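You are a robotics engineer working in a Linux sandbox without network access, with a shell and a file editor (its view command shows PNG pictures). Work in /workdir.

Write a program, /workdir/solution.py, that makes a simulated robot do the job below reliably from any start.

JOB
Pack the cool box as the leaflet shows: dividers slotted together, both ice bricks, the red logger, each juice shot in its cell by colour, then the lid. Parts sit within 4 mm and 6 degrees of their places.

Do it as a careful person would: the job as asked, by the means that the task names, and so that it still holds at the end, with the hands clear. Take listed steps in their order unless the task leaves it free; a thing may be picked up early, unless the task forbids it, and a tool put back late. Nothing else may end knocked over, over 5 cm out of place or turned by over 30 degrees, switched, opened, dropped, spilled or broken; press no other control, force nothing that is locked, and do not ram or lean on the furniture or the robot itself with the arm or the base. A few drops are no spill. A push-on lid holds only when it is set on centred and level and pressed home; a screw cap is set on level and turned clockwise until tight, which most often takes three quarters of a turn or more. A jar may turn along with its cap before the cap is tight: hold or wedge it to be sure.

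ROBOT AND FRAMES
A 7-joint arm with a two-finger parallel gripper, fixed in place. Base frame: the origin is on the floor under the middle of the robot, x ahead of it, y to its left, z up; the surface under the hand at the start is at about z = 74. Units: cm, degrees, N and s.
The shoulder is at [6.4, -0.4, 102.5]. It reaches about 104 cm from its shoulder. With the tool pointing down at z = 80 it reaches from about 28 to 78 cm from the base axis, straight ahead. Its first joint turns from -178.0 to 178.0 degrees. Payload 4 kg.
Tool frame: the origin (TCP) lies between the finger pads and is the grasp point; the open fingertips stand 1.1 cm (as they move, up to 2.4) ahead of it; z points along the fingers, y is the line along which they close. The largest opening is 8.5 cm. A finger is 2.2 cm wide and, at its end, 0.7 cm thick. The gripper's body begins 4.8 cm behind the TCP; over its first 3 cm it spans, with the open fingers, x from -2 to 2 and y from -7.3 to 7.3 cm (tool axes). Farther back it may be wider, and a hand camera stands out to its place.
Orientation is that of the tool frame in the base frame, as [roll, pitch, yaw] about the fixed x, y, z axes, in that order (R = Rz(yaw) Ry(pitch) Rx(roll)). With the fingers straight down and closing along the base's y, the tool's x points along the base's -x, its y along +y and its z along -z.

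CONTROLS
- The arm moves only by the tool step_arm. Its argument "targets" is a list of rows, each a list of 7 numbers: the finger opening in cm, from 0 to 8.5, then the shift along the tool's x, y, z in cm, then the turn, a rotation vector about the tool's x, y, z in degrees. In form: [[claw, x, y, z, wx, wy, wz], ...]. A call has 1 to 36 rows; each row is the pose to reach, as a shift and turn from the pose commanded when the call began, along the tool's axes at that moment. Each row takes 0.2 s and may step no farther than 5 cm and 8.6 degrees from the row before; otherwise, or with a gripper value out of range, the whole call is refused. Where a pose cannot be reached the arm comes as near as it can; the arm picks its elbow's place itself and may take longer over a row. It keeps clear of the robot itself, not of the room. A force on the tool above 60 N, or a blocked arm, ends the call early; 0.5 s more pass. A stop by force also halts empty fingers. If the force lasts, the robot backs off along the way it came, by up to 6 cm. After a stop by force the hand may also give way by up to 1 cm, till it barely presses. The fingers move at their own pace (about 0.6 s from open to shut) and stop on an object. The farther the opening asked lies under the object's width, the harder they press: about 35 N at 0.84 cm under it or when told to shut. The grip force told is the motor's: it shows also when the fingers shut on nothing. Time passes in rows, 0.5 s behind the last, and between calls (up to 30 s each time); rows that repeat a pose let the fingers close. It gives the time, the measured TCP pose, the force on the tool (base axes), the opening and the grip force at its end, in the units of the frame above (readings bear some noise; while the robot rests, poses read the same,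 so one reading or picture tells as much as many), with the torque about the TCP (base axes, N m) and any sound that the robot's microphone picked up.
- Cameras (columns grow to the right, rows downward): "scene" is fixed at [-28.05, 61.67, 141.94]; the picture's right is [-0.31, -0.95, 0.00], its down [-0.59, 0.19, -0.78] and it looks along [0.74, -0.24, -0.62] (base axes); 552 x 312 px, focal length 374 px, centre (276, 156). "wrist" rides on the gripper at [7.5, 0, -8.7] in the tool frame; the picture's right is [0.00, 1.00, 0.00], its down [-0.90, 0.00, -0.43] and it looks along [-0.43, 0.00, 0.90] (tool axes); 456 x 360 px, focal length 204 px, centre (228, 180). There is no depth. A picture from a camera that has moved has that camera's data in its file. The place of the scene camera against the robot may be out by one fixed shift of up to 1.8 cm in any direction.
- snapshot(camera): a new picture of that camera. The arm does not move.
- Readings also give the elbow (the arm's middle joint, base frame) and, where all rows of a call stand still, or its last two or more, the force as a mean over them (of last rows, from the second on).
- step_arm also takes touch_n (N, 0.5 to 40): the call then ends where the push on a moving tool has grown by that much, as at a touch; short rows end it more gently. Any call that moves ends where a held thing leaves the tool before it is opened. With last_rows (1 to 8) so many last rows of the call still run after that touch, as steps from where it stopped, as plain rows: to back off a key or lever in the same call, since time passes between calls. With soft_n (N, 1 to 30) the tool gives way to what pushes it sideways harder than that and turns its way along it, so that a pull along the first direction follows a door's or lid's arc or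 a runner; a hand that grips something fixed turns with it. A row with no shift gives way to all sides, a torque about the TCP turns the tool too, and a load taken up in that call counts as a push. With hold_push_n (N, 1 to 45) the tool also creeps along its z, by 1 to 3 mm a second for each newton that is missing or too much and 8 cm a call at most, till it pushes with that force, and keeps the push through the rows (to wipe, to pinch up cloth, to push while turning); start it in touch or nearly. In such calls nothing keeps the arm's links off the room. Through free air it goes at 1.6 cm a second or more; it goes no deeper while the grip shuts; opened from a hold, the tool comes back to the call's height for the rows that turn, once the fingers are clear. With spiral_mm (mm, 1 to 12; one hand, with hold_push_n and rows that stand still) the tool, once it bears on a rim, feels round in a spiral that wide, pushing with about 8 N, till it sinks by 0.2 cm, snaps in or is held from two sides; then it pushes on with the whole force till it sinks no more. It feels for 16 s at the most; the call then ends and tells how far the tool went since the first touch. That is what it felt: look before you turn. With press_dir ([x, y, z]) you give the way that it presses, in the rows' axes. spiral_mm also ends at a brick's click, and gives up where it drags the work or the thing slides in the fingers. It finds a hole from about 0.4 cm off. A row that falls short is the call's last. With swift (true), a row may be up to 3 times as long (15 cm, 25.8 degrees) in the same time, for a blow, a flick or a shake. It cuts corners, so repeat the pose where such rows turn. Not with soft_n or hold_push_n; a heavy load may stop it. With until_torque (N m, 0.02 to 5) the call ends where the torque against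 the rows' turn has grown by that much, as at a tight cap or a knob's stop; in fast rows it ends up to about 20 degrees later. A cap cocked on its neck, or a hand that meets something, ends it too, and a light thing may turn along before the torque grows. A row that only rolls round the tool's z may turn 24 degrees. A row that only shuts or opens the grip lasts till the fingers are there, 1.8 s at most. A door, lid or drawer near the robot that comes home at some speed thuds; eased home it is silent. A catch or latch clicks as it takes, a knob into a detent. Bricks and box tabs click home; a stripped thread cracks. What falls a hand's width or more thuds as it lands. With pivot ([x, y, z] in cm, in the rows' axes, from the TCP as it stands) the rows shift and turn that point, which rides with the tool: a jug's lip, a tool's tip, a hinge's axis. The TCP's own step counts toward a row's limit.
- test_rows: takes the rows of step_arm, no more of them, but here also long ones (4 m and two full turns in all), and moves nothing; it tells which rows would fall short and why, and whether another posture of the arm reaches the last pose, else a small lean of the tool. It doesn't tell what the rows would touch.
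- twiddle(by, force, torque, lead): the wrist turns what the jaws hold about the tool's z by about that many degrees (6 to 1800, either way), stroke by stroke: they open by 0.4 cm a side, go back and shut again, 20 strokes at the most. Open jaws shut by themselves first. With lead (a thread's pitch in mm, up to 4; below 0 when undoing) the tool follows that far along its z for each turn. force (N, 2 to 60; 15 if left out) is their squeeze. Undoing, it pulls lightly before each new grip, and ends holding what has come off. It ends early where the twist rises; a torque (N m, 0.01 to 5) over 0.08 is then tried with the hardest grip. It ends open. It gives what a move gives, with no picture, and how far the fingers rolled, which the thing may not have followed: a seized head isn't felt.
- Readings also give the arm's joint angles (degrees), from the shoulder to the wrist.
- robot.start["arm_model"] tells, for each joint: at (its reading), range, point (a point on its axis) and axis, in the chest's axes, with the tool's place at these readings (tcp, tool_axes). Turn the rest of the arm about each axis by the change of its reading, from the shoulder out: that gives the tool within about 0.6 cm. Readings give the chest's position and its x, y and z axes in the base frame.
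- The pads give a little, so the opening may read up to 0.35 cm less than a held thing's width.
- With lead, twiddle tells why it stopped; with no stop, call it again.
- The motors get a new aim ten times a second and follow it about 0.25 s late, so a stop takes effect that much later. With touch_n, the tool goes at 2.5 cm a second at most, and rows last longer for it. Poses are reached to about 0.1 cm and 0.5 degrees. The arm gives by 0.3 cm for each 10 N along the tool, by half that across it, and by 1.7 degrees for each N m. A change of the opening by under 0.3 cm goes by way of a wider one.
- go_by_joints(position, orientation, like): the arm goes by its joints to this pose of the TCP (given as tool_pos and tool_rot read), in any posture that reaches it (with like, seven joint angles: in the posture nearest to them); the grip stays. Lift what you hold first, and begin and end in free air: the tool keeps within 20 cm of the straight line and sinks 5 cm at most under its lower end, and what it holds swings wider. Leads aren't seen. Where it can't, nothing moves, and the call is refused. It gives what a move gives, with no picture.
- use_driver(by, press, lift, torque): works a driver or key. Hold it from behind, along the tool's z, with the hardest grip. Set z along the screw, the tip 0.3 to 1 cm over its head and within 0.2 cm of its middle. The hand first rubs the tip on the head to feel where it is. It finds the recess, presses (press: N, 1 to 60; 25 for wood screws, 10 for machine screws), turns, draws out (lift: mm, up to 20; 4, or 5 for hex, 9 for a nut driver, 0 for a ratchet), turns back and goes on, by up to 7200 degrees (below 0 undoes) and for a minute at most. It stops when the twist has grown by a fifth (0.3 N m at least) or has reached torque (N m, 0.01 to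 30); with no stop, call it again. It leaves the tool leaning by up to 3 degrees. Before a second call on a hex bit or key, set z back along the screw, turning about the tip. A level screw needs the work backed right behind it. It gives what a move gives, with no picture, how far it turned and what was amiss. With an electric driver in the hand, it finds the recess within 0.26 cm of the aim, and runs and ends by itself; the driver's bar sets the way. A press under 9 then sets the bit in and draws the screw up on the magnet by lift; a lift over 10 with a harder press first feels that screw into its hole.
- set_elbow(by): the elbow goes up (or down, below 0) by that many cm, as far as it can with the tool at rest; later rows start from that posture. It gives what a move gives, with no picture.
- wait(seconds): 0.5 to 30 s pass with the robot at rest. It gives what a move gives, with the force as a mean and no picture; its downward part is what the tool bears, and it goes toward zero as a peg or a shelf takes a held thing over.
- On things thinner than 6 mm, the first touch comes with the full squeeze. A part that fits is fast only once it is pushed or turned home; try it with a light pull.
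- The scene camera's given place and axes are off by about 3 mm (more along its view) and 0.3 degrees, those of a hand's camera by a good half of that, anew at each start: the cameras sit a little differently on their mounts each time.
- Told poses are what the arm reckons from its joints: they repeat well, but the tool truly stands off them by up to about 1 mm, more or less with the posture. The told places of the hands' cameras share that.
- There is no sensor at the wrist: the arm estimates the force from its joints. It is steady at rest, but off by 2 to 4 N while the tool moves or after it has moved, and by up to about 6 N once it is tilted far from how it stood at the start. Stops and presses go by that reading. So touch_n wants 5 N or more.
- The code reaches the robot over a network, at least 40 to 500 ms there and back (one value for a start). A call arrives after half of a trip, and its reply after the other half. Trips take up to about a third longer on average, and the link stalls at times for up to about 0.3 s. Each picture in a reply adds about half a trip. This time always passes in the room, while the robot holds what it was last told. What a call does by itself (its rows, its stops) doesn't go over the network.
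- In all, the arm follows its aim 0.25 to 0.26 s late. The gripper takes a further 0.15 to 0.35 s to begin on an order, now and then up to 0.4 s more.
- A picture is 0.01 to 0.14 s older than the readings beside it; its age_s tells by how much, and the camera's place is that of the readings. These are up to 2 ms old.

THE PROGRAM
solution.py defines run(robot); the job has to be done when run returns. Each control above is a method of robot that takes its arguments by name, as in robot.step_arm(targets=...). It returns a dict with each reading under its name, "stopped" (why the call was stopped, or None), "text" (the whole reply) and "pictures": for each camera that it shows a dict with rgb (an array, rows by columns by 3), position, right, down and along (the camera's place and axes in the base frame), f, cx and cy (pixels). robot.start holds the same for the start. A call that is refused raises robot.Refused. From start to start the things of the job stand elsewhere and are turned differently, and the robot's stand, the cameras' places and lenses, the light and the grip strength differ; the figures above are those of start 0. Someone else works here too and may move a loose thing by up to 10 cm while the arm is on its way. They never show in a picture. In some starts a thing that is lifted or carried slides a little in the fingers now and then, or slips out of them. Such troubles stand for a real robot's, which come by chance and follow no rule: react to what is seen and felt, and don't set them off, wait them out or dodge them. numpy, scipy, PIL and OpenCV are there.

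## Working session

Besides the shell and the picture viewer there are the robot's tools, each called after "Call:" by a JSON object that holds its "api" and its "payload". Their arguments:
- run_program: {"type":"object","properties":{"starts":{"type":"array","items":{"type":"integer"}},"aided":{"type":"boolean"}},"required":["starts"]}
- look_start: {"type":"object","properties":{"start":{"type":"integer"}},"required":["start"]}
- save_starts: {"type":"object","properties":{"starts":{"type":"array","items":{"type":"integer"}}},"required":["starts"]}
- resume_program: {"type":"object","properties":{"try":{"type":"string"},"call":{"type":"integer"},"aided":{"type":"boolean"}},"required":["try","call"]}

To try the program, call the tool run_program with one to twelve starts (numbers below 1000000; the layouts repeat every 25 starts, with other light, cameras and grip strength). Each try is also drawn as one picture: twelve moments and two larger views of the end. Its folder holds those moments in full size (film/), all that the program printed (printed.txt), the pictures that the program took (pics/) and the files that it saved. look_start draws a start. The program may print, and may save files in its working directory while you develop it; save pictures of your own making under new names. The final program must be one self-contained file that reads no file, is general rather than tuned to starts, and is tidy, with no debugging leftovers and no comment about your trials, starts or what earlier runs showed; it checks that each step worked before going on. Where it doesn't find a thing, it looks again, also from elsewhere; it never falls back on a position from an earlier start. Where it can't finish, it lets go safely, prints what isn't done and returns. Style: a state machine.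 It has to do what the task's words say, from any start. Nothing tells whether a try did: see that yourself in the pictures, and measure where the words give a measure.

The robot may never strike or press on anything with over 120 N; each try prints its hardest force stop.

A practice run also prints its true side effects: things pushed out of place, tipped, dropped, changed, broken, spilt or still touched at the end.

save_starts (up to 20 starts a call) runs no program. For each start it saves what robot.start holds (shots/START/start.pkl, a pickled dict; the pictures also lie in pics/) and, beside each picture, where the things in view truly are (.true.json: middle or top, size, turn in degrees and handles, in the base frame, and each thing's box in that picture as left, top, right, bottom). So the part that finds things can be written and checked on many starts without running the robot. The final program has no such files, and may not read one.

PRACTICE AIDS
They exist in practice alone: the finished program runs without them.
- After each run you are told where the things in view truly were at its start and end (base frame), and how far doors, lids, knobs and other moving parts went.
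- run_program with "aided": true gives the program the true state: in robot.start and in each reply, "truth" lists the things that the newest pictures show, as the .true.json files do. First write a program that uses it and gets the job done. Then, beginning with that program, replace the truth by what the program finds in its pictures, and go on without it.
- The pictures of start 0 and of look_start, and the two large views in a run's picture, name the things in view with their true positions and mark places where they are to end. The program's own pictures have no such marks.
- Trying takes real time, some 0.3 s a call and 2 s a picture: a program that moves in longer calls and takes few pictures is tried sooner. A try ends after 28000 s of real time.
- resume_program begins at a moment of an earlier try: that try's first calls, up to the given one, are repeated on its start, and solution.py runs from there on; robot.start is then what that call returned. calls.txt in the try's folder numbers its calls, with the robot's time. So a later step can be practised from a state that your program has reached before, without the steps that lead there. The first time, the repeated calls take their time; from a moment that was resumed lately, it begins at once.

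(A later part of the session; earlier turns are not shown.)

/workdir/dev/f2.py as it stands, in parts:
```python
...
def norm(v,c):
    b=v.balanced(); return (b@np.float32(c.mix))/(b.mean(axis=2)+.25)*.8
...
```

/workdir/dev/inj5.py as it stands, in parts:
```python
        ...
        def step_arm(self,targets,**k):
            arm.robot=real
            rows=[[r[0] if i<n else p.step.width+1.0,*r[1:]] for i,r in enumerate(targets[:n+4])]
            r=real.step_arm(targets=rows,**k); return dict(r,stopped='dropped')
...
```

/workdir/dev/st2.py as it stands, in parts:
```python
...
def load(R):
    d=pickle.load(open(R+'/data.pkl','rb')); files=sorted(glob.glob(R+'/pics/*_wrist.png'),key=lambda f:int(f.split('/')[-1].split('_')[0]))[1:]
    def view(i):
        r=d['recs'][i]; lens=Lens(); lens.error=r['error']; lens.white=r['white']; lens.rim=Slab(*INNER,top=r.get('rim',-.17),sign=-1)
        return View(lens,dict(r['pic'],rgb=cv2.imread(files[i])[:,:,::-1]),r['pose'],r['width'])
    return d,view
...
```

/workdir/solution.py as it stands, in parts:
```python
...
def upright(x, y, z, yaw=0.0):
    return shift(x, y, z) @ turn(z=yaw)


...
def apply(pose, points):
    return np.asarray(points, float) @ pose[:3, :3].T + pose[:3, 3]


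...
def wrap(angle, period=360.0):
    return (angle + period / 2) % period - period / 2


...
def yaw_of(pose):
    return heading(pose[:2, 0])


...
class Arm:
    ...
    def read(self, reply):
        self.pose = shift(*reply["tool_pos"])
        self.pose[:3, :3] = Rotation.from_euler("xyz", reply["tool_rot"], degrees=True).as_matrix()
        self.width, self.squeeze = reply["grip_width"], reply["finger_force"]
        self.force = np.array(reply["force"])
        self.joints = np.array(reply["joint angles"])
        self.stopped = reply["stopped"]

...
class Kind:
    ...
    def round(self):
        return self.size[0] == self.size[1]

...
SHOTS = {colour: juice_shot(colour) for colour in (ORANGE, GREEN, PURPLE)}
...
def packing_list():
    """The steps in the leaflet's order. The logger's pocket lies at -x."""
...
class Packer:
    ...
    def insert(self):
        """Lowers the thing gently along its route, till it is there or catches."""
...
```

View /workdir/view/a.png

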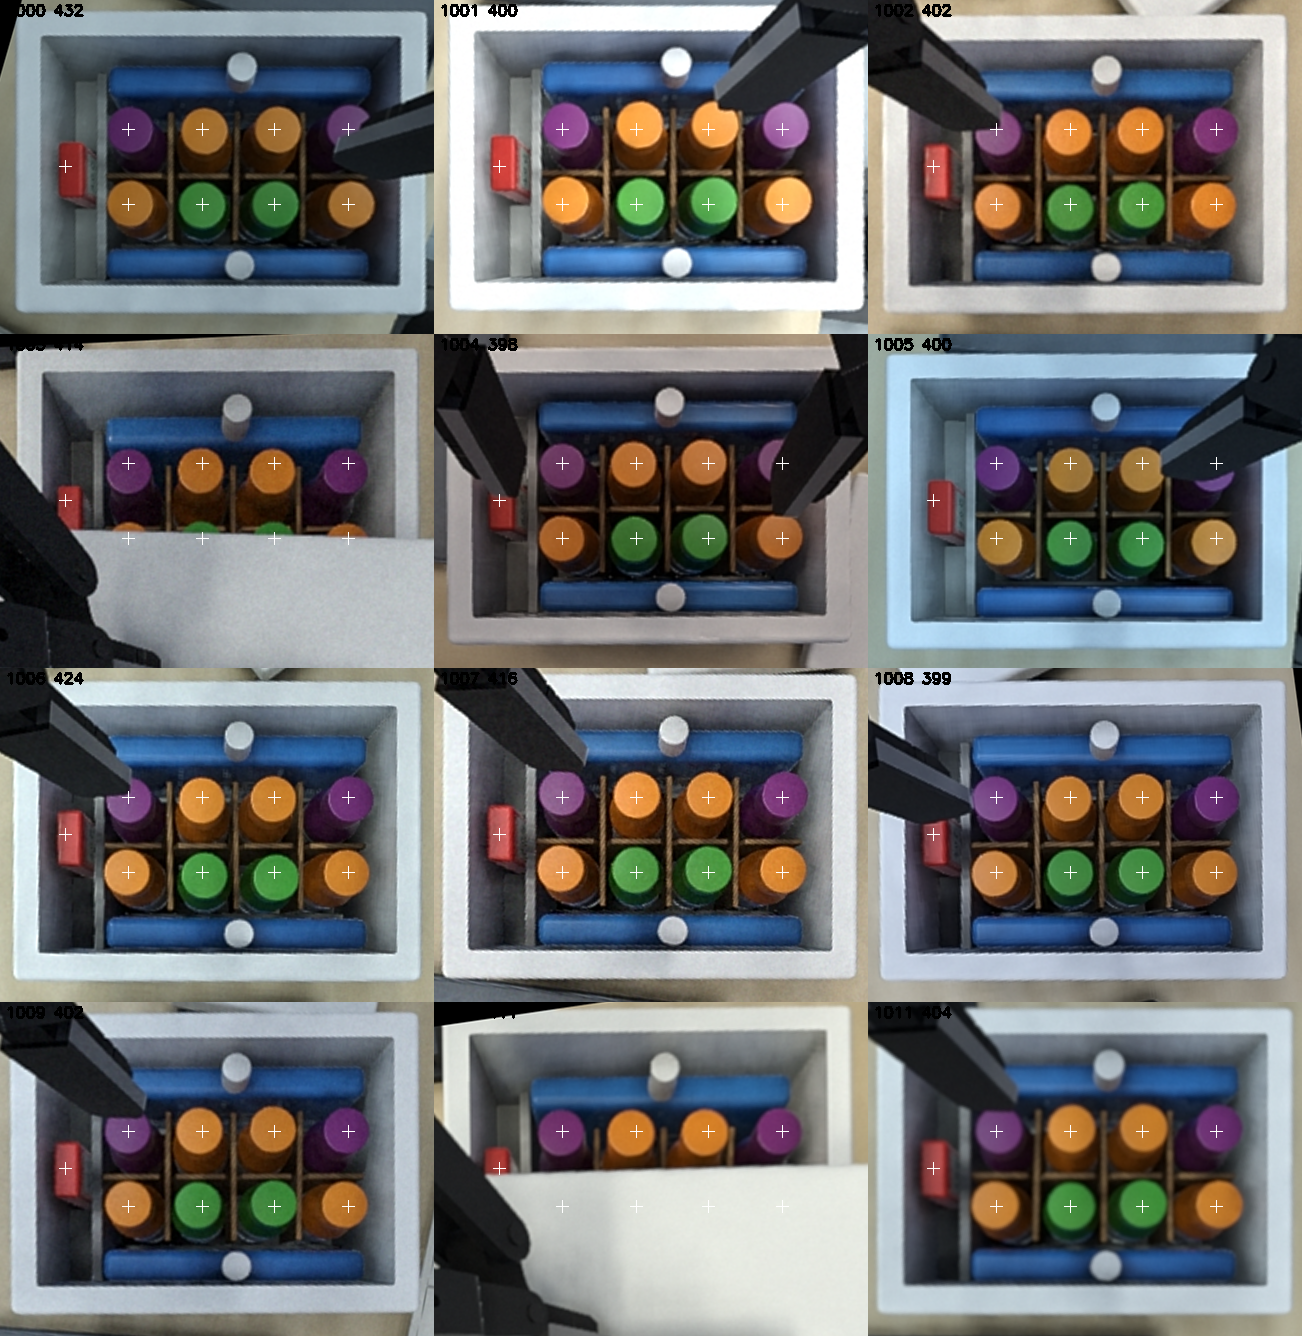

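Call:
{"api": "run_program", "payload": {"starts": [1012,1013,1014,1015,1016,1017,1018,1019,1020,1021,1022,1023]}}

```text
start 1012: the program ran to its end; ended at 708 s after 385 calls; force stops 0; side effects: none; picture: runs/059_start1012/film.png
truly, at the start (base frame, cm): white cool box middle [48.4, 37.5, 79.7], turned 45.0 degrees; white foam lid middle [36.6, 59.5, 76.1], turned 149.0 degrees; long card divider middle [17.5, 50.7, 77.9], turned -34.0 degrees; short card divider middle [10.8, 50.9, 77.9], turned -34.0 degrees; short card divider middle [20.3, 44.6, 77.9], turned -34.0 degrees; short card divider middle [8.8, 47.9, 77.9], turned -34.0 degrees; red temperature logger middle [30.3, 33.5, 78.1], turned -14.0 degrees; blue ice brick middle [63.6, 20.9, 78.8], turned -45.0 degrees; blue ice brick middle [67.9, 25.2, 78.8], turned -45.0 degrees; orange juice shot middle [56.4, 17.7, 78.6], turned -45.0 degrees; green juice shot middle [48.6, 19.1, 78.6], turned -115.0 degrees; green juice shot middle [60.4, 13.7, 78.6], turned 29.0 degrees; orange juice shot middle [61.5, -4.6, 78.2], turned -120.0 degrees; purple juice shot middle [45.3, 7.4, 78.2], turned -154.0 degrees; orange juice shot middle [52.1, 1.5, 78.2], turned 29.0 degrees; orange juice shot middle [53.5, 24.4, 78.6], turned 131.0 degrees
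truly, at the end (base frame, cm): white cool box middle [48.5, 37.7, 79.7], turned 45.0 degrees; white foam lid middle [48.4, 37.7, 86.8], turned 45.0 degrees; grey cold tray middle [60.2, 17.5, 74.8], turned -45.0 degrees
The cool box is packed and shut.

start 1013: the program ran to its end; ended at 857 s after 395 calls; force stops 0; side effects: none; picture: runs/059_start1013/film.png
truly, at the start (base frame, cm): white cool box middle [53.4, 51.4, 79.7], turned 54.0 degrees; white foam lid middle [37.3, 72.9, 76.1], turned -3.0 degrees; long card divider middle [20.1, 62.1, 77.9], turned -42.0 degrees; short card divider middle [13.4, 63.3, 77.9], turned -42.0 degrees; short card divider middle [21.9, 55.6, 77.9], turned -42.0 degrees; short card divider middle [11.0, 60.6, 77.9], turned -42.0 degrees; red temperature logger middle [35.6, 42.5, 78.1], turned 39.0 degrees; blue ice brick middle [66.8, 30.5, 78.8], turned -45.0 degrees; blue ice brick middle [71.0, 34.8, 78.8], turned -45.0 degrees; orange juice shot middle [59.6, 27.2, 78.6], turned -45.0 degrees; green juice shot middle [50.6, 26.0, 78.6], turned -8.0 degrees; green juice shot middle [63.6, 23.3, 78.6], turned 29.0 degrees; orange juice shot middle [77.3, 8.0, 78.2], turned 135.0 degrees; purple juice shot middle [54.6, 22.1, 78.6], turned 103.0 degrees; orange juice shot middle [61.7, 16.0, 78.6], turned -59.0 degrees; orange juice shot middle [55.6, 31.1, 78.6], turned 177.0 degrees
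truly, at the end (base frame, cm): white cool box middle [53.7, 51.9, 79.7], turned 54.0 degrees; white foam lid middle [53.6, 51.9, 86.8], turned 54.0 degrees; grey cold tray middle [63.4, 27.1, 74.8], turned -45.0 degrees
The cool box is packed and shut.

start 1014: the program ran to its end; ended at 831 s after 438 calls; force stops 0; side effects: none; picture: runs/059_start1014/film.png
truly, at the start (base frame, cm): white cool box middle [58.4, 50.4, 79.7], turned 46.0 degrees; white foam lid middle [38.0, 67.6, 76.1], turned 152.0 degrees; long card divider middle [22.7, 57.7, 77.9], turned -41.0 degrees; short card divider middle [16.0, 58.7, 77.9], turned -41.0 degrees; short card divider middle [24.7, 51.3, 77.9], turned -41.0 degrees; short card divider middle [13.7, 56.0, 77.9], turned -41.0 degrees; red temperature logger middle [41.8, 40.9, 78.1], turned 82.0 degrees; blue ice brick middle [71.2, 27.8, 78.8], turned -44.0 degrees; blue ice brick middle [75.4, 32.1, 78.8], turned -44.0 degrees; orange juice shot middle [64.1, 24.4, 78.6], turned -44.0 degrees; green juice shot middle [45.7, 27.5, 78.2], turned 90.0 degrees; green juice shot middle [68.1, 20.5, 78.6], turned 30.0 degrees; orange juice shot middle [76.9, 9.9, 78.2], turned -134.0 degrees; purple juice shot middle [59.1, 19.2, 78.6], turned 104.0 degrees; orange juice shot middle [55.5, 13.6, 78.2], turned -130.0 degrees; orange juice shot middle [60.0, 28.3, 78.6], turned 178.0 degrees
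truly, at the end (base frame, cm): white cool box middle [58.5, 50.6, 79.7], turned 46.0 degrees; white foam lid middle [58.4, 50.6, 86.8], turned 46.0 degrees; grey cold tray middle [67.9, 24.3, 74.8], turned -44.0 degrees
The cool box is packed and shut.

start 1015: the program ran to its end; ended at 691 s after 384 calls; force stops 0; side effects: none; picture: runs/059_start1015/film.png
truly, at the start (base frame, cm): white cool box middle [50.0, 35.3, 79.7], turned 44.0 degrees; white foam lid middle [40.6, 59.6, 76.1], turned -143.0 degrees; long card divider middle [21.9, 48.2, 77.9], turned -45.0 degrees; short card divider middle [15.3, 49.6, 77.9], turned -45.0 degrees; short card divider middle [23.4, 41.6, 77.9], turned -45.0 degrees; short card divider middle [12.8, 47.1, 77.9], turned -45.0 degrees; red temperature logger middle [17.1, 36.0, 78.1], turned -115.0 degrees; blue ice brick middle [67.2, 17.4, 78.8], turned -45.0 degrees; blue ice brick middle [71.4, 21.6, 78.8], turned -45.0 degrees; orange juice shot middle [60.0, 14.1, 78.6], turned -45.0 degrees; green juice shot middle [46.7, 6.4, 78.2], turned 106.0 degrees; green juice shot middle [63.9, 10.2, 78.6], turned 29.0 degrees; orange juice shot middle [65.1, -4.3, 78.2], turned 35.0 degrees; purple juice shot middle [54.9, 9.1, 78.6], turned 103.0 degrees; orange juice shot middle [58.8, 5.1, 78.6], turned 140.0 degrees; orange juice shot middle [56.0, 18.1, 78.6], turned 177.0 degrees
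truly, at the end (base frame, cm): white cool box middle [50.3, 35.5, 79.7], turned 44.0 degrees; white foam lid middle [50.2, 35.5, 86.8], turned -136.0 degrees; grey cold tray middle [63.8, 14.0, 74.8], turned -45.0 degrees
The cool box is packed and shut.

start 1016: the program ran to its end; ended at 771 s after 381 calls; force stops 0; side effects: none; picture: runs/059_start1016/film.png
truly, at the start (base frame, cm): white cool box middle [44.4, 55.3, 79.7], turned 48.0 degrees; white foam lid middle [27.6, 83.0, 76.1], turned 30.0 degrees; long card divider middle [13.9, 68.2, 77.9], turned -42.0 degrees; short card divider middle [7.3, 69.3, 77.9], turned -42.0 degrees; short card divider middle [15.8, 61.7, 77.9], turned -42.0 degrees; short card divider middle [4.9, 66.7, 77.9], turned -42.0 degrees; red temperature logger middle [28.1, 46.9, 78.1], turned -167.0 degrees; blue ice brick middle [60.1, 38.6, 78.8], turned -45.0 degrees; blue ice brick middle [64.3, 42.9, 78.8], turned -45.0 degrees; orange juice shot middle [52.9, 35.4, 78.6], turned -45.0 degrees; green juice shot middle [43.8, 34.2, 78.6], turned -8.0 degrees; green juice shot middle [60.5, 31.5, 78.6], turned -105.0 degrees; orange juice shot middle [63.6, 15.7, 78.2], turned 74.0 degrees; purple juice shot middle [47.8, 30.3, 78.6], turned 103.0 degrees; orange juice shot middle [51.8, 26.3, 78.6], turned 140.0 degrees; orange juice shot middle [49.7, 41.6, 78.6], turned -141.0 degrees
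truly, at the end (base frame, cm): white cool box middle [44.6, 55.6, 79.7], turned 48.0 degrees; white foam lid middle [44.5, 55.6, 86.8], turned 48.0 degrees; grey cold tray middle [56.7, 35.2, 74.8], turned -45.0 degrees
The cool box is packed and shut.

start 1017: the program ran to its end; ended at 828 s after 422 calls; force stops 0; side effects: none; picture: runs/059_start1017/film.png
truly, at the start (base frame, cm): white cool box middle [58.9, 46.8, 79.7], turned 60.0 degrees; white foam lid middle [40.5, 68.1, 76.1], turned -122.0 degrees; long card divider middle [28.8, 52.4, 77.9], turned -41.0 degrees; short card divider middle [22.1, 53.5, 77.9], turned -41.0 degrees; short card divider middle [30.7, 46.0, 77.9], turned -41.0 degrees; short card divider middle [19.8, 50.7, 77.9], turned -41.0 degrees; red temperature logger middle [44.4, 36.7, 78.1], turned 95.0 degrees; blue ice brick middle [74.2, 24.5, 78.8], turned -45.0 degrees; blue ice brick middle [78.5, 28.7, 78.8], turned -45.0 degrees; orange juice shot middle [67.0, 21.2, 78.6], turned -45.0 degrees; green juice shot middle [42.3, 30.3, 78.2], turned -27.0 degrees; green juice shot middle [71.0, 17.3, 78.6], turned 29.0 degrees; orange juice shot middle [62.9, 3.8, 78.2], turned 33.0 degrees; purple juice shot middle [59.7, 17.3, 78.6], turned -120.0 degrees; orange juice shot middle [58.6, 9.7, 78.2], turned 87.0 degrees; orange juice shot middle [63.1, 25.2, 78.6], turned 177.0 degrees
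truly, at the end (base frame, cm): white cool box middle [59.3, 47.2, 79.7], turned 60.0 degrees; white foam lid middle [59.2, 47.2, 86.8], turned -120.0 degrees; grey cold tray middle [70.9, 21.1, 74.8], turned -45.0 degrees
The cool box is packed and shut.

start 1018: the program ran to its end; ended at 722 s after 391 calls; force stops 0; side effects: none; picture: runs/059_start1018/film.png
truly, at the start (base frame, cm): white cool box middle [39.4, 40.8, 79.7], turned 133.0 degrees; white foam lid middle [30.3, 69.7, 76.1], turned -43.0 degrees; long card divider middle [17.8, 60.0, 77.9], turned -46.0 degrees; short card divider middle [11.2, 61.6, 77.9], turned -46.0 degrees; short card divider middle [19.2, 53.5, 77.9], turned -46.0 degrees; short card divider middle [8.7, 59.1, 77.9], turned -46.0 degrees; red temperature logger middle [13.5, 46.8, 78.1], turned 150.0 degrees; blue ice brick middle [63.6, 28.0, 78.8], turned -45.0 degrees; blue ice brick middle [67.9, 32.2, 78.8], turned -45.0 degrees; orange juice shot middle [56.4, 24.7, 78.6], turned -45.0 degrees; green juice shot middle [47.4, 23.6, 78.6], turned -8.0 degrees; green juice shot middle [60.4, 20.8, 78.6], turned 29.0 degrees; orange juice shot middle [55.3, 5.2, 78.2], turned 99.0 degrees; purple juice shot middle [51.3, 19.7, 78.6], turned 103.0 degrees; orange juice shot middle [47.7, 12.6, 78.2], turned -63.0 degrees; orange juice shot middle [52.5, 28.7, 78.6], turned 177.0 degrees
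truly, at the end (base frame, cm): white cool box middle [39.6, 41.0, 79.7], turned 133.0 degrees; white foam lid middle [39.7, 41.0, 86.8], turned -47.0 degrees; grey cold tray middle [60.2, 24.6, 74.8], turned -45.0 degrees
The cool box is packed and shut.

start 1019: the program ran to its end; ended at 765 s after 396 calls; force stops 0; side effects: none; picture: runs/059_start1019/film.png
truly, at the start (base frame, cm): white cool box middle [54.7, 37.7, 79.7], turned 47.0 degrees; white foam lid middle [38.2, 61.4, 76.1], turned 40.0 degrees; long card divider middle [23.7, 51.7, 77.9], turned -43.0 degrees; short card divider middle [17.1, 53.0, 77.9], turned -43.0 degrees; short card divider middle [25.4, 45.2, 77.9], turned -43.0 degrees; short card divider middle [14.6, 50.4, 77.9], turned -43.0 degrees; red temperature logger middle [33.8, 37.2, 78.1], turned -38.0 degrees; blue ice brick middle [70.7, 20.9, 78.8], turned -45.0 degrees; blue ice brick middle [75.0, 25.2, 78.8], turned -45.0 degrees; orange juice shot middle [63.5, 17.7, 78.6], turned -45.0 degrees; green juice shot middle [54.4, 16.5, 78.6], turned -8.0 degrees; green juice shot middle [69.4, 11.7, 78.6], turned -135.0 degrees; orange juice shot middle [69.5, -3.8, 78.2], turned -133.0 degrees; purple juice shot middle [59.8, 11.2, 78.6], turned -94.0 degrees; orange juice shot middle [60.5, 0.0, 78.2], turned -14.0 degrees; orange juice shot middle [59.5, 21.6, 78.6], turned 177.0 degrees
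truly, at the end (base frame, cm): white cool box middle [54.7, 37.9, 79.7], turned 47.0 degrees; white foam lid middle [54.6, 37.9, 86.8], turned 47.0 degrees; grey cold tray middle [67.3, 17.5, 74.8], turned -45.0 degrees
The cool box is packed and shut.

start 1020: the program ran to its end; ended at 683 s after 384 calls; force stops 0; side effects: none; picture: runs/059_start1020/film.png
truly, at the start (base frame, cm): white cool box middle [60.2, 45.6, 79.7], turned 38.0 degrees; white foam lid middle [42.7, 63.7, 76.1], turned -37.0 degrees; long card divider middle [28.1, 54.0, 77.9], turned -57.0 degrees; short card divider middle [22.0, 56.8, 77.9], turned -57.0 degrees; short card divider middle [28.2, 47.2, 77.9], turned -57.0 degrees; short card divider middle [19.0, 54.9, 77.9], turned -57.0 degrees; red temperature logger middle [41.9, 37.9, 78.1], turned -163.0 degrees; blue ice brick middle [74.5, 24.4, 78.8], turned -44.0 degrees; blue ice brick middle [78.6, 28.7, 78.8], turned -44.0 degrees; orange juice shot middle [67.3, 21.1, 78.6], turned -44.0 degrees; green juice shot middle [58.2, 19.8, 78.6], turned -7.0 degrees; green juice shot middle [71.3, 17.2, 78.6], turned 30.0 degrees; orange juice shot middle [75.1, 0.3, 78.2], turned 140.0 degrees; purple juice shot middle [62.3, 15.9, 78.6], turned 104.0 degrees; orange juice shot middle [66.3, 12.0, 78.6], turned 141.0 degrees; orange juice shot middle [64.3, 27.8, 78.6], turned -129.0 degrees
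truly, at the end (base frame, cm): white cool box middle [60.4, 45.9, 79.7], turned 38.0 degrees; white foam lid middle [60.4, 45.8, 86.8], turned -142.0 degrees; grey cold tray middle [71.1, 21.0, 74.8], turned -44.0 degrees
The cool box is packed and shut.

start 1021: the program ran to its end; ended at 781 s after 395 calls; force stops 0; side effects: none; picture: runs/059_start1021/film.png
truly, at the start (base frame, cm): white cool box middle [58.4, 4.1, 79.7], turned -10.0 degrees; white foam lid middle [67.9, 31.3, 76.1], turned -82.0 degrees; long card divider middle [46.6, 27.8, 77.9], turned -91.0 degrees; short card divider middle [43.1, 33.6, 77.9], turned -91.0 degrees; short card divider middle [42.9, 22.2, 77.9], turned -91.0 degrees; short card divider middle [39.5, 33.6, 77.9], turned -91.0 degrees; red temperature logger middle [40.2, 23.0, 78.9], turned 74.0 degrees; blue ice brick middle [59.8, -20.2, 78.8], turned -90.0 degrees; blue ice brick middle [65.8, -20.2, 78.8], turned -90.0 degrees; orange juice shot middle [52.4, -17.4, 78.6], turned -90.0 degrees; green juice shot middle [40.0, -0.4, 78.2], turned -160.0 degrees; green juice shot middle [52.4, -23.0, 78.6], turned -16.0 degrees; orange juice shot middle [40.3, -33.7, 78.2], turned -17.0 degrees; purple juice shot middle [45.2, -17.4, 78.6], turned 58.0 degrees; orange juice shot middle [46.1, -25.1, 78.6], turned -40.0 degrees; orange juice shot middle [53.0, -10.6, 78.6], turned -102.0 degrees
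truly, at the end (base frame, cm): white cool box middle [58.6, 4.2, 79.7], turned -10.0 degrees; white foam lid middle [58.5, 4.2, 86.8], turned 170.0 degrees; grey cold tray middle [55.0, -20.2, 74.8], turned -90.0 degrees; black divider rack middle [43.0, 27.9, 75.1], turned -91.0 degrees
The cool box is packed and shut.

start 1022: the program ran to its end; ended at 831 s after 381 calls; force stops 0; side effects: none; picture: runs/059_start1022/film.png
truly, at the start (base frame, cm): white cool box middle [40.8, 48.5, 79.7], turned -131.0 degrees; white foam lid middle [30.8, 74.6, 76.1], turned -148.0 degrees; long card divider middle [12.9, 62.4, 77.9], turned -44.0 degrees; short card divider middle [6.3, 63.8, 77.9], turned -44.0 degrees; short card divider middle [14.5, 55.9, 77.9], turned -44.0 degrees; short card divider middle [3.8, 61.2, 77.9], turned -44.0 degrees; red temperature logger middle [21.8, 49.7, 78.1], turned -50.0 degrees; blue ice brick middle [60.1, 31.5, 78.8], turned -45.0 degrees; blue ice brick middle [64.3, 35.8, 78.8], turned -45.0 degrees; orange juice shot middle [52.9, 28.3, 78.6], turned -45.0 degrees; green juice shot middle [42.3, 26.6, 78.6], turned 71.0 degrees; green juice shot middle [56.9, 24.3, 78.6], turned 29.0 degrees; orange juice shot middle [63.8, 11.6, 78.2], turned -114.0 degrees; purple juice shot middle [46.5, 13.9, 78.2], turned 145.0 degrees; orange juice shot middle [51.8, 19.2, 78.6], turned 140.0 degrees; orange juice shot middle [48.2, 32.5, 78.6], turned 46.0 degrees
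truly, at the end (base frame, cm): white cool box middle [40.8, 48.4, 79.7], turned -131.0 degrees; white foam lid middle [40.8, 48.3, 86.8], turned -131.0 degrees; black divider rack middle [10.4, 59.8, 75.1], turned -44.0 degrees; grey cold tray middle [56.7, 28.1, 74.8], turned -45.0 degrees; cool box leaflet middle [66.4, 77.7, 87.3], turned -49.0 degrees
The cool box is packed and shut.

start 1023: the program ran to its end; ended at 831 s after 393 calls; force stops 0; side effects: none; picture: runs/059_start1023/film.png
truly, at the start (base frame, cm): white cool box middle [46.2, 44.1, 79.7], turned 51.0 degrees; white foam lid middle [31.0, 67.3, 76.1], turned 88.0 degrees; long card divider middle [13.8, 55.8, 77.9], turned -49.0 degrees; short card divider middle [7.4, 57.8, 77.9], turned -49.0 degrees; short card divider middle [14.8, 49.2, 77.9], turned -49.0 degrees; short card divider middle [4.7, 55.5, 77.9], turned -49.0 degrees; red temperature logger middle [23.8, 42.5, 78.1], turned -50.0 degrees; blue ice brick middle [60.1, 24.5, 78.8], turned -45.0 degrees; blue ice brick middle [64.3, 28.7, 78.8], turned -45.0 degrees; orange juice shot middle [52.9, 21.2, 78.6], turned -45.0 degrees; green juice shot middle [40.9, 12.1, 78.2], turned 44.0 degrees; green juice shot middle [56.9, 17.3, 78.6], turned 29.0 degrees; orange juice shot middle [60.3, 5.0, 78.2], turned -127.0 degrees; purple juice shot middle [47.8, 16.1, 78.6], turned 103.0 degrees; orange juice shot middle [45.4, 7.4, 78.2], turned 129.0 degrees; orange juice shot middle [48.9, 25.2, 78.6], turned 177.0 degrees
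truly, at the end (base frame, cm): white cool box middle [46.4, 44.3, 79.7], turned 52.0 degrees; white foam lid middle [46.4, 44.3, 86.8], turned 51.0 degrees; grey cold tray middle [56.7, 21.1, 74.8], turned -45.0 degrees
The cool box is packed and shut.
```

```bash
cd /workdir
cat > dev/z2.py <<'E'
# the call just before the last look into the open box
import sys,glob,json,numpy as np
for run in sorted(glob.glob('runs/05[89]_start*')):
    calls=[int(l.split()[0]) for l in open(run+'/calls.txt') if 'snapshot' in l]
    fs=sorted(glob.glob(run+'/pics/*_wrist.json')); fs=fs[len(fs)-len(calls):]
    js=[json.load(open(f)) for f in fs]
    k=[i for i in range(1,len(js)) if all(abs(js[j]['position'][2]-105)<.25 for j in (i-1,i))][-1]
    print(run,calls[k]-1,'pics after',len(js)-1-k, 'calls', open(run+'/calls.txt').readlines()[-1].split()[0])
E
python3 dev/z2.py
cat > dev/probe.py <<'E'
import sys
sys.path.insert(0,'/workdir/dev')
import numpy as np
import clean_v2 as L
NAMES={'long':L.LONG_CARD,'short':L.SHORT_CARD,'brick':L.BRICK,'logger':L.LOGGER,'orange':L.SHOTS[L.ORANGE],'green':L.SHOTS[L.GREEN],'purple':L.SHOTS[L.PURPLE]}
def kind(n): return next((v for k,v in NAMES.items() if k in n),None)
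def run(robot):
    seen=[]
    for dx,dy in ((0,0),(0,4),(0,4),(0,4),(0,-16),(0,-4),(0,-4),(-8,0),(0,12),(0,12)):
        n=max(1,int(np.hypot(dx,dy)/4)); robot.step_arm(targets=[[8.5,dx*k/n,dy*k/n,-0.4*abs(dx)*k/n,0,0,0] for k in range(1,n+1)])
        seen+=robot.snapshot(camera='wrist')['truth']
        b=next(u for u in seen if u['name']=='white cool box'); B=L.upright(*b['centre'][:2],85.4,b['yaw']); out={}
        for j,q in enumerate(L.packing_list()[:15]):
            Q=B@q.place; c=L.apply(Q,[0,0,-q.kind.height/2]); T=[u for u in seen if kind(u['name']) is q.kind and np.linalg.norm(u['centre']-c)<2]
            if T: out[j]=(round(float(np.linalg.norm(T[0]['centre']-c)),2),max(T[0]['tilt'],0 if q.kind.round else abs(round(L.wrap(T[0]['yaw']-L.yaw_of(Q),180)))))
        if len(out)==15: break
    print('measured',len(out),'missing',[j for j in range(15) if j not in out],'worst cm',max((v[0],j) for j,v in out.items()),'worst deg',max((v[1],j) for j,v in out.items()))
E
cp dev/probe.py solution.py
```

```text
runs/058_start1000 382 pics after 8 calls 425
runs/058_start1001 351 pics after 5 calls 380
runs/058_start1002 353 pics after 5 calls 382
runs/058_start1003 355 pics after 5 calls 384
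runs/058_start1004 352 pics after 5 calls 383
runs/058_start1005 354 pics after 6 calls 396
runs/058_start1006 374 pics after 5 calls 403
runs/058_start1007 369 pics after 5 calls 398
runs/058_start1008 352 pics after 5 calls 381
runs/058_start1009 354 pics after 5 calls 383
runs/058_start1010 351 pics after 5 calls 381
runs/058_start1011 357 pics after 5 calls 386
runs/059_start1012 356 pics after 5 calls 385
runs/059_start1013 355 pics after 7 calls 395
runs/059_start1014 408 pics after 5 calls 438
runs/059_start1015 355 pics after 5 calls 384
runs/059_start1016 352 pics after 5 calls 381
runs/059_start1017 392 pics after 5 calls 422
runs/059_start1018 351 pics after 7 calls 391
runs/059_start1019 353 pics after 8 calls 396
runs/059_start1020 354 pics after 5 calls 384
runs/059_start1021 367 pics after 5 calls 395
runs/059_start1022 352 pics after 5 calls 381
runs/059_start1023 365 pics after 5 calls 393
```

Call:
{"api": "resume_program", "payload": {"try": "059_start1014", "call": 408, "aided": true}}

```text
start 1014: the program ran to its end; ended at 784 s after 20 calls; force stops 0; side effects: none; picture: runs/060_start1014/film.png
truly, at the start (base frame, cm): white cool box middle [58.4, 50.4, 79.7], turned 46.0 degrees; white foam lid middle [38.0, 67.6, 76.1], turned 152.0 degrees; long card divider middle [22.7, 57.7, 77.9], turned -41.0 degrees; short card divider middle [16.0, 58.7, 77.9], turned -41.0 degrees; short card divider middle [24.7, 51.3, 77.9], turned -41.0 degrees; short card divider middle [13.7, 56.0, 77.9], turned -41.0 degrees; red temperature logger middle [41.8, 40.9, 78.1], turned 82.0 degrees; blue ice brick middle [71.2, 27.8, 78.8], turned -44.0 degrees; blue ice brick middle [75.4, 32.1, 78.8], turned -44.0 degrees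; orange juice shot middle [64.1, 24.4, 78.6], turned -44.0 degrees; green juice shot middle [45.7, 27.5, 78.2], turned 90.0 degrees; green juice shot middle [68.1, 20.5, 78.6], turned 30.0 degrees; orange juice shot middle [76.9, 9.9, 78.2], turned -134.0 degrees; purple juice shot middle [59.1, 19.2, 78.6], turned 104.0 degrees; orange juice shot middle [55.5, 13.6, 78.2], turned -130.0 degrees; orange juice shot middle [60.0, 28.3, 78.6], turned 178.0 degrees
truly, at the end (base frame, cm): white cool box middle [58.4, 50.6, 79.7], turned 46.0 degrees; white foam lid middle [38.0, 67.6, 76.1], turned 152.0 degrees; long card divider middle [59.4, 51.5, 78.7], turned -134.0 degrees; short card divider middle [59.4, 51.5, 78.7], turned -44.0 degrees; short card divider middle [56.3, 48.3, 78.7], turned -44.0 degrees; short card divider middle [62.4, 54.6, 78.7], turned -43.0 degrees; red temperature logger middle [52.1, 44.0, 79.7], turned 136.0 degrees; blue ice brick middle [63.6, 47.3, 80.0], turned -134.0 degrees; blue ice brick middle [55.1, 55.6, 80.0], turned 46.0 degrees; orange juice shot middle [56.2, 51.5, 79.8], turned -47.0 degrees; green juice shot middle [62.5, 51.6, 79.8], turned 135.0 degrees; green juice shot middle [59.5, 48.4, 79.8], turned 59.0 degrees; orange juice shot middle [56.3, 45.2, 79.8], turned -102.0 degrees; purple juice shot middle [62.3, 57.9, 79.8], turned 104.0 degrees; orange juice shot middle [59.2, 54.7, 79.8], turned -119.0 degrees; orange juice shot middle [65.5, 54.7, 79.8], turned -166.0 degrees
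measured 14 missing [7] worst cm (0.16, 5) worst deg (1, 2)
```

```bash
cd /workdir; cmp solution.py dev/probe.py && echo "solution.py is the probe"; cmp dev/clean_v2.py runs/059_start1023/solution.py && echo "clean_v2 = the file tried unaided"; ls runs | tail -3
python3 - <<'E'
s=open('dev/probe.py').read()
old=s[s.index("    for dx,dy in"):s.index("        seen+=")]
new='''    for axis,angle in ((0,0),(0,32),(0,16),(0,-80),(0,-16),(0,48),(1,-40),(1,-16),(1,88),(1,16),(1,-48)):
        n=max(1,abs(angle)//8); robot.step_arm(targets=[[8.5,0,0,0,*(np.eye(3)[axis]*angle*k/n).tolist()] for k in range(1,n+1)],pivot=[7.5,0,-8.7])
'''
open('dev/probe.py','w').write(s.replace(old,new))
E
cp dev/probe.py solution.py; cat solution.py
```

```text
solution.py is the probe
clean_v2 = the file tried unaided
059_start1022
059_start1023
060_start1014
import sys
sys.path.insert(0,'/workdir/dev')
import numpy as np
import clean_v2 as L
NAMES={'long':L.LONG_CARD,'short':L.SHORT_CARD,'brick':L.BRICK,'logger':L.LOGGER,'orange':L.SHOTS[L.ORANGE],'green':L.SHOTS[L.GREEN],'purple':L.SHOTS[L.PURPLE]}
def kind(n): return next((v for k,v in NAMES.items() if k in n),None)
def run(robot):
    seen=[]
    for axis,angle in ((0,0),(0,32),(0,16),(0,-80),(0,-16),(0,48),(1,-40),(1,-16),(1,88),(1,16),(1,-48)):
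        n=max(1,abs(angle)//8); robot.step_arm(targets=[[8.5,0,0,0,*(np.eye(3)[axis]*angle*k/n).tolist()] for k in range(1,n+1)],pivot=[7.5,0,-8.7])
        seen+=robot.snapshot(camera='wrist')['truth']
        b=next(u for u in seen if u['name']=='white cool box'); B=L.upright(*b['centre'][:2],85.4,b['yaw']); out={}
        for j,q in enumerate(L.packing_list()[:15]):
            Q=B@q.place; c=L.apply(Q,[0,0,-q.kind.height/2]); T=[u for u in seen if kind(u['name']) is q.kind and np.linalg.norm(u['centre']-c)<2]
            if T: out[j]=(round(float(np.linalg.norm(T[0]['centre']-c)),2),max(T[0]['tilt'],0 if q.kind.round else abs(round(L.wrap(T[0]['yaw']-L.yaw_of(Q),180)))))
        if len(out)==15: break
    print('measured',len(out),'missing',[j for j in range(15) if j not in out],'worst cm',max((v[0],j) for j,v in out.items()),'worst deg',max((v[1],j) for j,v in out.items()))
```

Call:
{"api": "resume_program", "payload": {"try": "059_start1014", "call": 408, "aided": true}}

```text
start 1014: the program ran to its end; ended at 778 s after 10 calls; force stops 0; side effects: none; picture: runs/061_start1014/film.png
truly, at the start (base frame, cm): white cool box middle [58.4, 50.4, 79.7], turned 46.0 degrees; white foam lid middle [38.0, 67.6, 76.1], turned 152.0 degrees; long card divider middle [22.7, 57.7, 77.9], turned -41.0 degrees; short card divider middle [16.0, 58.7, 77.9], turned -41.0 degrees; short card divider middle [24.7, 51.3, 77.9], turned -41.0 degrees; short card divider middle [13.7, 56.0, 77.9], turned -41.0 degrees; red temperature logger middle [41.8, 40.9, 78.1], turned 82.0 degrees; blue ice brick middle [71.2, 27.8, 78.8], turned -44.0 degrees; blue ice brick middle [75.4, 32.1, 78.8], turned -44.0 degrees; orange juice shot middle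 [64.1, 24.4, 78.6], turned -44.0 degrees; green juice shot middle [45.7, 27.5, 78.2], turned 90.0 degrees; green juice shot middle [68.1, 20.5, 78.6], turned 30.0 degrees; orange juice shot middle [76.9, 9.9, 78.2], turned -134.0 degrees; purple juice shot middle [59.1, 19.2, 78.6], turned 104.0 degrees; orange juice shot middle [55.5, 13.6, 78.2], turned -130.0 degrees; orange juice shot middle [60.0, 28.3, 78.6], turned 178.0 degrees
truly, at the end (base frame, cm): white cool box middle [58.4, 50.6, 79.7], turned 46.0 degrees; white foam lid middle [38.0, 67.6, 76.1], turned 152.0 degrees; long card divider middle [59.4, 51.5, 78.7], turned -134.0 degrees; short card divider middle [56.3, 48.3, 78.7], turned -44.0 degrees; red temperature logger middle [52.1, 44.0, 79.7], turned 136.0 degrees; blue ice brick middle [63.6, 47.3, 80.0], turned -134.0 degrees; blue ice brick middle [55.1, 55.6, 80.0], turned 46.0 degrees; orange juice shot middle [56.2, 51.5, 79.8], turned -47.0 degrees; green juice shot middle [62.5, 51.6, 79.8], turned 135.0 degrees; green juice shot middle [59.5, 48.4, 79.8], turned 59.0 degrees; orange juice shot middle [56.3, 45.2, 79.8], turned -102.0 degrees; purple juice shot middle [62.3, 57.9, 79.8], turned 104.0 degrees; orange juice shot middle [59.2, 54.7, 79.8], turned -119.0 degrees; orange juice shot middle [65.5, 54.7, 79.8], turned -166.0 degrees; purple juice shot middle [53.2, 48.4, 79.8], turned -114.0 degrees; grey cold tray middle [67.9, 24.3, 74.8], turned -44.0 degrees
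measured 15 missing [] worst cm (0.16, 5) worst deg (1, 2)
```

Call:
{"api": "resume_program", "payload": {"try": "059_start1015", "call": 355, "aided": true}}

```text
start 1015: the program ran to its end; ended at 659 s after 22 calls; force stops 0; side effects: none; picture: runs/062_start1015/film.png
truly, at the start (base frame, cm): white cool box middle [50.0, 35.3, 79.7], turned 44.0 degrees; white foam lid middle [40.6, 59.6, 76.1], turned -143.0 degrees; long card divider middle [21.9, 48.2, 77.9], turned -45.0 degrees; short card divider middle [15.3, 49.6, 77.9], turned -45.0 degrees; short card divider middle [23.4, 41.6, 77.9], turned -45.0 degrees; short card divider middle [12.8, 47.1, 77.9], turned -45.0 degrees; red temperature logger middle [17.1, 36.0, 78.1], turned -115.0 degrees; blue ice brick middle [67.2, 17.4, 78.8], turned -45.0 degrees; blue ice brick middle [71.4, 21.6, 78.8], turned -45.0 degrees; orange juice shot middle [60.0, 14.1, 78.6], turned -45.0 degrees; green juice shot middle [46.7, 6.4, 78.2], turned 106.0 degrees; green juice shot middle [63.9, 10.2, 78.6], turned 29.0 degrees; orange juice shot middle [65.1, -4.3, 78.2], turned 35.0 degrees; purple juice shot middle [54.9, 9.1, 78.6], turned 103.0 degrees; orange juice shot middle [58.8, 5.1, 78.6], turned 140.0 degrees; orange juice shot middle [56.0, 18.1, 78.6], turned 177.0 degrees
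truly, at the end (base frame, cm): white cool box middle [50.2, 35.4, 79.7], turned 44.0 degrees; white foam lid middle [40.6, 59.6, 76.1], turned -143.0 degrees; long card divider middle [51.2, 36.3, 78.7], turned -136.0 degrees; short card divider middle [51.2, 36.3, 78.7], turned 134.0 degrees; short card divider middle [48.1, 33.3, 78.7], turned 133.0 degrees; short card divider middle [54.4, 39.4, 78.7], turned 134.0 degrees; red temperature logger middle [43.6, 29.2, 79.7], turned 134.0 degrees; blue ice brick middle [55.4, 32.0, 80.0], turned -136.0 degrees; blue ice brick middle [47.1, 40.6, 80.0], turned 44.0 degrees; orange juice shot middle [51.2, 39.5, 79.8], turned -103.0 degrees; green juice shot middle [54.2, 36.2, 79.8], turned 15.0 degrees; green juice shot middle [51.2, 33.2, 79.8], turned -33.0 degrees; orange juice shot middle [48.0, 30.1, 79.8], turned 78.0 degrees; purple juice shot middle [54.5, 42.6, 79.8], turned 131.0 degrees; orange juice shot middle [48.1, 36.5, 79.8], turned 94.0 degrees; orange juice shot middle [57.6, 39.3, 79.8], turned -154.0 degrees
measured 14 missing [7] worst cm (0.21, 10) worst deg (1, 3)
```

Call:
{"api": "resume_program", "payload": {"try": "059_start1016", "call": 352, "aided": true}}

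```text
start 1016: the program ran to its end; ended at 734 s after 22 calls; force stops 0; side effects: none; picture: runs/063_start1016/film.png
truly, at the start (base frame, cm): white cool box middle [44.4, 55.3, 79.7], turned 48.0 degrees; white foam lid middle [27.6, 83.0, 76.1], turned 30.0 degrees; long card divider middle [13.9, 68.2, 77.9], turned -42.0 degrees; short card divider middle [7.3, 69.3, 77.9], turned -42.0 degrees; short card divider middle [15.8, 61.7, 77.9], turned -42.0 degrees; short card divider middle [4.9, 66.7, 77.9], turned -42.0 degrees; red temperature logger middle [28.1, 46.9, 78.1], turned -167.0 degrees; blue ice brick middle [60.1, 38.6, 78.8], turned -45.0 degrees; blue ice brick middle [64.3, 42.9, 78.8], turned -45.0 degrees; orange juice shot middle [52.9, 35.4, 78.6], turned -45.0 degrees; green juice shot middle [43.8, 34.2, 78.6], turned -8.0 degrees; green juice shot middle [60.5, 31.5, 78.6], turned -105.0 degrees; orange juice shot middle [63.6, 15.7, 78.2], turned 74.0 degrees; purple juice shot middle [47.8, 30.3, 78.6], turned 103.0 degrees; orange juice shot middle [51.8, 26.3, 78.6], turned 140.0 degrees; orange juice shot middle [49.7, 41.6, 78.6], turned -141.0 degrees
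truly, at the end (base frame, cm): white cool box middle [44.5, 55.4, 79.7], turned 48.0 degrees; white foam lid middle [27.6, 83.0, 76.1], turned 30.0 degrees; long card divider middle [45.4, 56.4, 78.7], turned -132.0 degrees; short card divider middle [45.4, 56.4, 78.7], turned -42.0 degrees; short card divider middle [42.5, 53.2, 78.7], turned -42.0 degrees; short card divider middle [48.4, 59.7, 78.7], turned -42.0 degrees; red temperature logger middle [38.4, 48.6, 79.7], turned -42.0 degrees; blue ice brick middle [41.1, 60.4, 80.0], turned 48.0 degrees; blue ice brick middle [49.8, 52.4, 80.0], turned -132.0 degrees; orange juice shot middle [51.5, 59.8, 79.8], turned -28.0 degrees; green juice shot middle [45.6, 53.3, 79.8], turned 85.0 degrees; green juice shot middle [48.5, 56.5, 79.8], turned -87.0 degrees; orange juice shot middle [42.6, 50.0, 79.8], turned 106.0 degrees; purple juice shot middle [39.4, 53.1, 79.8], turned 122.0 degrees; orange juice shot middle [42.2, 56.3, 79.8], turned -113.0 degrees; orange juice shot middle [45.2, 59.5, 79.8], turned 176.0 degrees
measured 14 missing [10] worst cm (0.19, 7) worst deg (0, 14)
```

Call:
{"api": "resume_program", "payload": {"try": "059_start1017", "call": 392, "aided": true}}

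```text
start 1017: the program ran to its end; ended at 794 s after 22 calls; force stops 0; side effects: none; picture: runs/064_start1017/film.png
truly, at the start (base frame, cm): white cool box middle [58.9, 46.8, 79.7], turned 60.0 degrees; white foam lid middle [40.5, 68.1, 76.1], turned -122.0 degrees; long card divider middle [28.8, 52.4, 77.9], turned -41.0 degrees; short card divider middle [22.1, 53.5, 77.9], turned -41.0 degrees; short card divider middle [30.7, 46.0, 77.9], turned -41.0 degrees; short card divider middle [19.8, 50.7, 77.9], turned -41.0 degrees; red temperature logger middle [44.4, 36.7, 78.1], turned 95.0 degrees; blue ice brick middle [74.2, 24.5, 78.8], turned -45.0 degrees; blue ice brick middle [78.5, 28.7, 78.8], turned -45.0 degrees; orange juice shot middle [67.0, 21.2, 78.6], turned -45.0 degrees; green juice shot middle [42.3, 30.3, 78.2], turned -27.0 degrees; green juice shot middle [71.0, 17.3, 78.6], turned 29.0 degrees; orange juice shot middle [62.9, 3.8, 78.2], turned 33.0 degrees; purple juice shot middle [59.7, 17.3, 78.6], turned -120.0 degrees; orange juice shot middle [58.6, 9.7, 78.2], turned 87.0 degrees; orange juice shot middle [63.1, 25.2, 78.6], turned 177.0 degrees
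truly, at the end (base frame, cm): white cool box middle [59.2, 47.1, 79.7], turned 60.0 degrees; white foam lid middle [40.5, 68.1, 76.1], turned -122.0 degrees; long card divider middle [59.8, 48.3, 78.7], turned -120.0 degrees; short card divider middle [59.9, 48.3, 78.7], turned 150.0 degrees; short card divider middle [57.6, 44.5, 78.7], turned 150.0 degrees; short card divider middle [62.0, 52.1, 78.7], turned 150.0 degrees; blue ice brick middle [65.0, 45.3, 80.0], turned -120.0 degrees; blue ice brick middle [54.6, 51.1, 80.0], turned 60.0 degrees; orange juice shot middle [56.9, 47.6, 79.8], turned -90.0 degrees; green juice shot middle [62.9, 49.0, 79.8], turned -42.0 degrees; green juice shot middle [60.7, 45.2, 79.8], turned -17.0 degrees; orange juice shot middle [59.0, 51.3, 79.8], turned 94.0 degrees; purple juice shot middle [61.2, 55.2, 79.8], turned -108.0 degrees; orange juice shot middle [58.5, 41.4, 79.8], turned 135.0 degrees; orange juice shot middle [65.1, 52.9, 79.8], turned -153.0 degrees; purple juice shot middle [54.6, 43.7, 79.8], turned -16.0 degrees
measured 14 missing [7] worst cm (0.17, 8) worst deg (2, 2)
```

Call:
{"api": "resume_program", "payload": {"try": "059_start1018", "call": 351, "aided": true}}

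```text
start 1018: the program ran to its end; ended at 658 s after 22 calls; force stops 0; side effects: none; picture: runs/065_start1018/film.png
truly, at the start (base frame, cm): white cool box middle [39.4, 40.8, 79.7], turned 133.0 degrees; white foam lid middle [30.3, 69.7, 76.1], turned -43.0 degrees; long card divider middle [17.8, 60.0, 77.9], turned -46.0 degrees; short card divider middle [11.2, 61.6, 77.9], turned -46.0 degrees; short card divider middle [19.2, 53.5, 77.9], turned -46.0 degrees; short card divider middle [8.7, 59.1, 77.9], turned -46.0 degrees; red temperature logger middle [13.5, 46.8, 78.1], turned 150.0 degrees; blue ice brick middle [63.6, 28.0, 78.8], turned -45.0 degrees; blue ice brick middle [67.9, 32.2, 78.8], turned -45.0 degrees; orange juice shot middle [56.4, 24.7, 78.6], turned -45.0 degrees; green juice shot middle [47.4, 23.6, 78.6], turned -8.0 degrees; green juice shot middle [60.4, 20.8, 78.6], turned 29.0 degrees; orange juice shot middle [55.3, 5.2, 78.2], turned 99.0 degrees; purple juice shot middle [51.3, 19.7, 78.6], turned 103.0 degrees; orange juice shot middle [47.7, 12.6, 78.2], turned -63.0 degrees; orange juice shot middle [52.5, 28.7, 78.6], turned 177.0 degrees
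truly, at the end (base frame, cm): white cool box middle [39.6, 40.9, 79.7], turned 133.0 degrees; white foam lid middle [30.3, 69.7, 76.1], turned -43.0 degrees; long card divider middle [38.7, 41.9, 78.7], turned -47.0 degrees; short card divider middle [38.7, 41.9, 78.7], turned -137.0 degrees; short card divider middle [41.6, 38.7, 78.7], turned -138.0 degrees; short card divider middle [35.7, 45.1, 78.7], turned -137.0 degrees; red temperature logger middle [45.7, 34.3, 79.7], turned -137.0 degrees; blue ice brick middle [43.0, 45.8, 80.0], turned -47.0 degrees; blue ice brick middle [34.4, 37.9, 80.0], turned -47.0 degrees; orange juice shot middle [38.5, 38.8, 79.8], turned -34.0 degrees; green juice shot middle [41.9, 41.9, 79.8], turned 7.0 degrees; green juice shot middle [38.9, 45.0, 79.8], turned 56.0 degrees; orange juice shot middle [44.7, 38.7, 79.8], turned -127.0 degrees; purple juice shot middle [41.4, 35.6, 79.8], turned -145.0 degrees; orange juice shot middle [35.6, 41.9, 79.8], turned -36.0 degrees; orange juice shot middle [35.9, 48.3, 79.8], turned -80.0 degrees
measured 14 missing [10] worst cm (0.22, 11) worst deg (1, 3)
```

Call:
{"api": "resume_program", "payload": {"try": "059_start1019", "call": 353, "aided": true}}

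```text
start 1019: the program ran to its end; ended at 702 s after 22 calls; force stops 0; side effects: none; picture: runs/066_start1019/film.png
truly, at the start (base frame, cm): white cool box middle [54.7, 37.7, 79.7], turned 47.0 degrees; white foam lid middle [38.2, 61.4, 76.1], turned 40.0 degrees; long card divider middle [23.7, 51.7, 77.9], turned -43.0 degrees; short card divider middle [17.1, 53.0, 77.9], turned -43.0 degrees; short card divider middle [25.4, 45.2, 77.9], turned -43.0 degrees; short card divider middle [14.6, 50.4, 77.9], turned -43.0 degrees; red temperature logger middle [33.8, 37.2, 78.1], turned -38.0 degrees; blue ice brick middle [70.7, 20.9, 78.8], turned -45.0 degrees; blue ice brick middle [75.0, 25.2, 78.8], turned -45.0 degrees; orange juice shot middle [63.5, 17.7, 78.6], turned -45.0 degrees; green juice shot middle [54.4, 16.5, 78.6], turned -8.0 degrees; green juice shot middle [69.4, 11.7, 78.6], turned -135.0 degrees; orange juice shot middle [69.5, -3.8, 78.2], turned -133.0 degrees; purple juice shot middle [59.8, 11.2, 78.6], turned -94.0 degrees; orange juice shot middle [60.5, 0.0, 78.2], turned -14.0 degrees; orange juice shot middle [59.5, 21.6, 78.6], turned 177.0 degrees
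truly, at the end (base frame, cm): white cool box middle [54.7, 37.9, 79.7], turned 47.0 degrees; white foam lid middle [38.2, 61.4, 76.1], turned 40.0 degrees; long card divider middle [55.5, 38.9, 78.7], turned -133.0 degrees; short card divider middle [55.5, 38.8, 78.7], turned 137.0 degrees; short card divider middle [52.5, 35.7, 78.7], turned 137.0 degrees; short card divider middle [58.5, 42.1, 78.7], turned 136.0 degrees; red temperature logger middle [48.4, 31.3, 79.7], turned -43.0 degrees; blue ice brick middle [59.9, 34.8, 80.0], turned -133.0 degrees; blue ice brick middle [51.4, 42.9, 80.0], turned 47.0 degrees; orange juice shot middle [52.5, 38.8, 79.8], turned -103.0 degrees; green juice shot middle [58.7, 38.9, 79.8], turned -66.0 degrees; green juice shot middle [55.7, 35.8, 79.8], turned 168.0 degrees; orange juice shot middle [52.7, 32.5, 79.8], turned -86.0 degrees; purple juice shot middle [49.4, 35.6, 79.8], turned -62.0 degrees; orange juice shot middle [55.4, 41.9, 79.8], turned -57.0 degrees; orange juice shot middle [61.8, 42.1, 79.8], turned -151.0 degrees
measured 14 missing [10] worst cm (0.12, 4) worst deg (1, 2)
```

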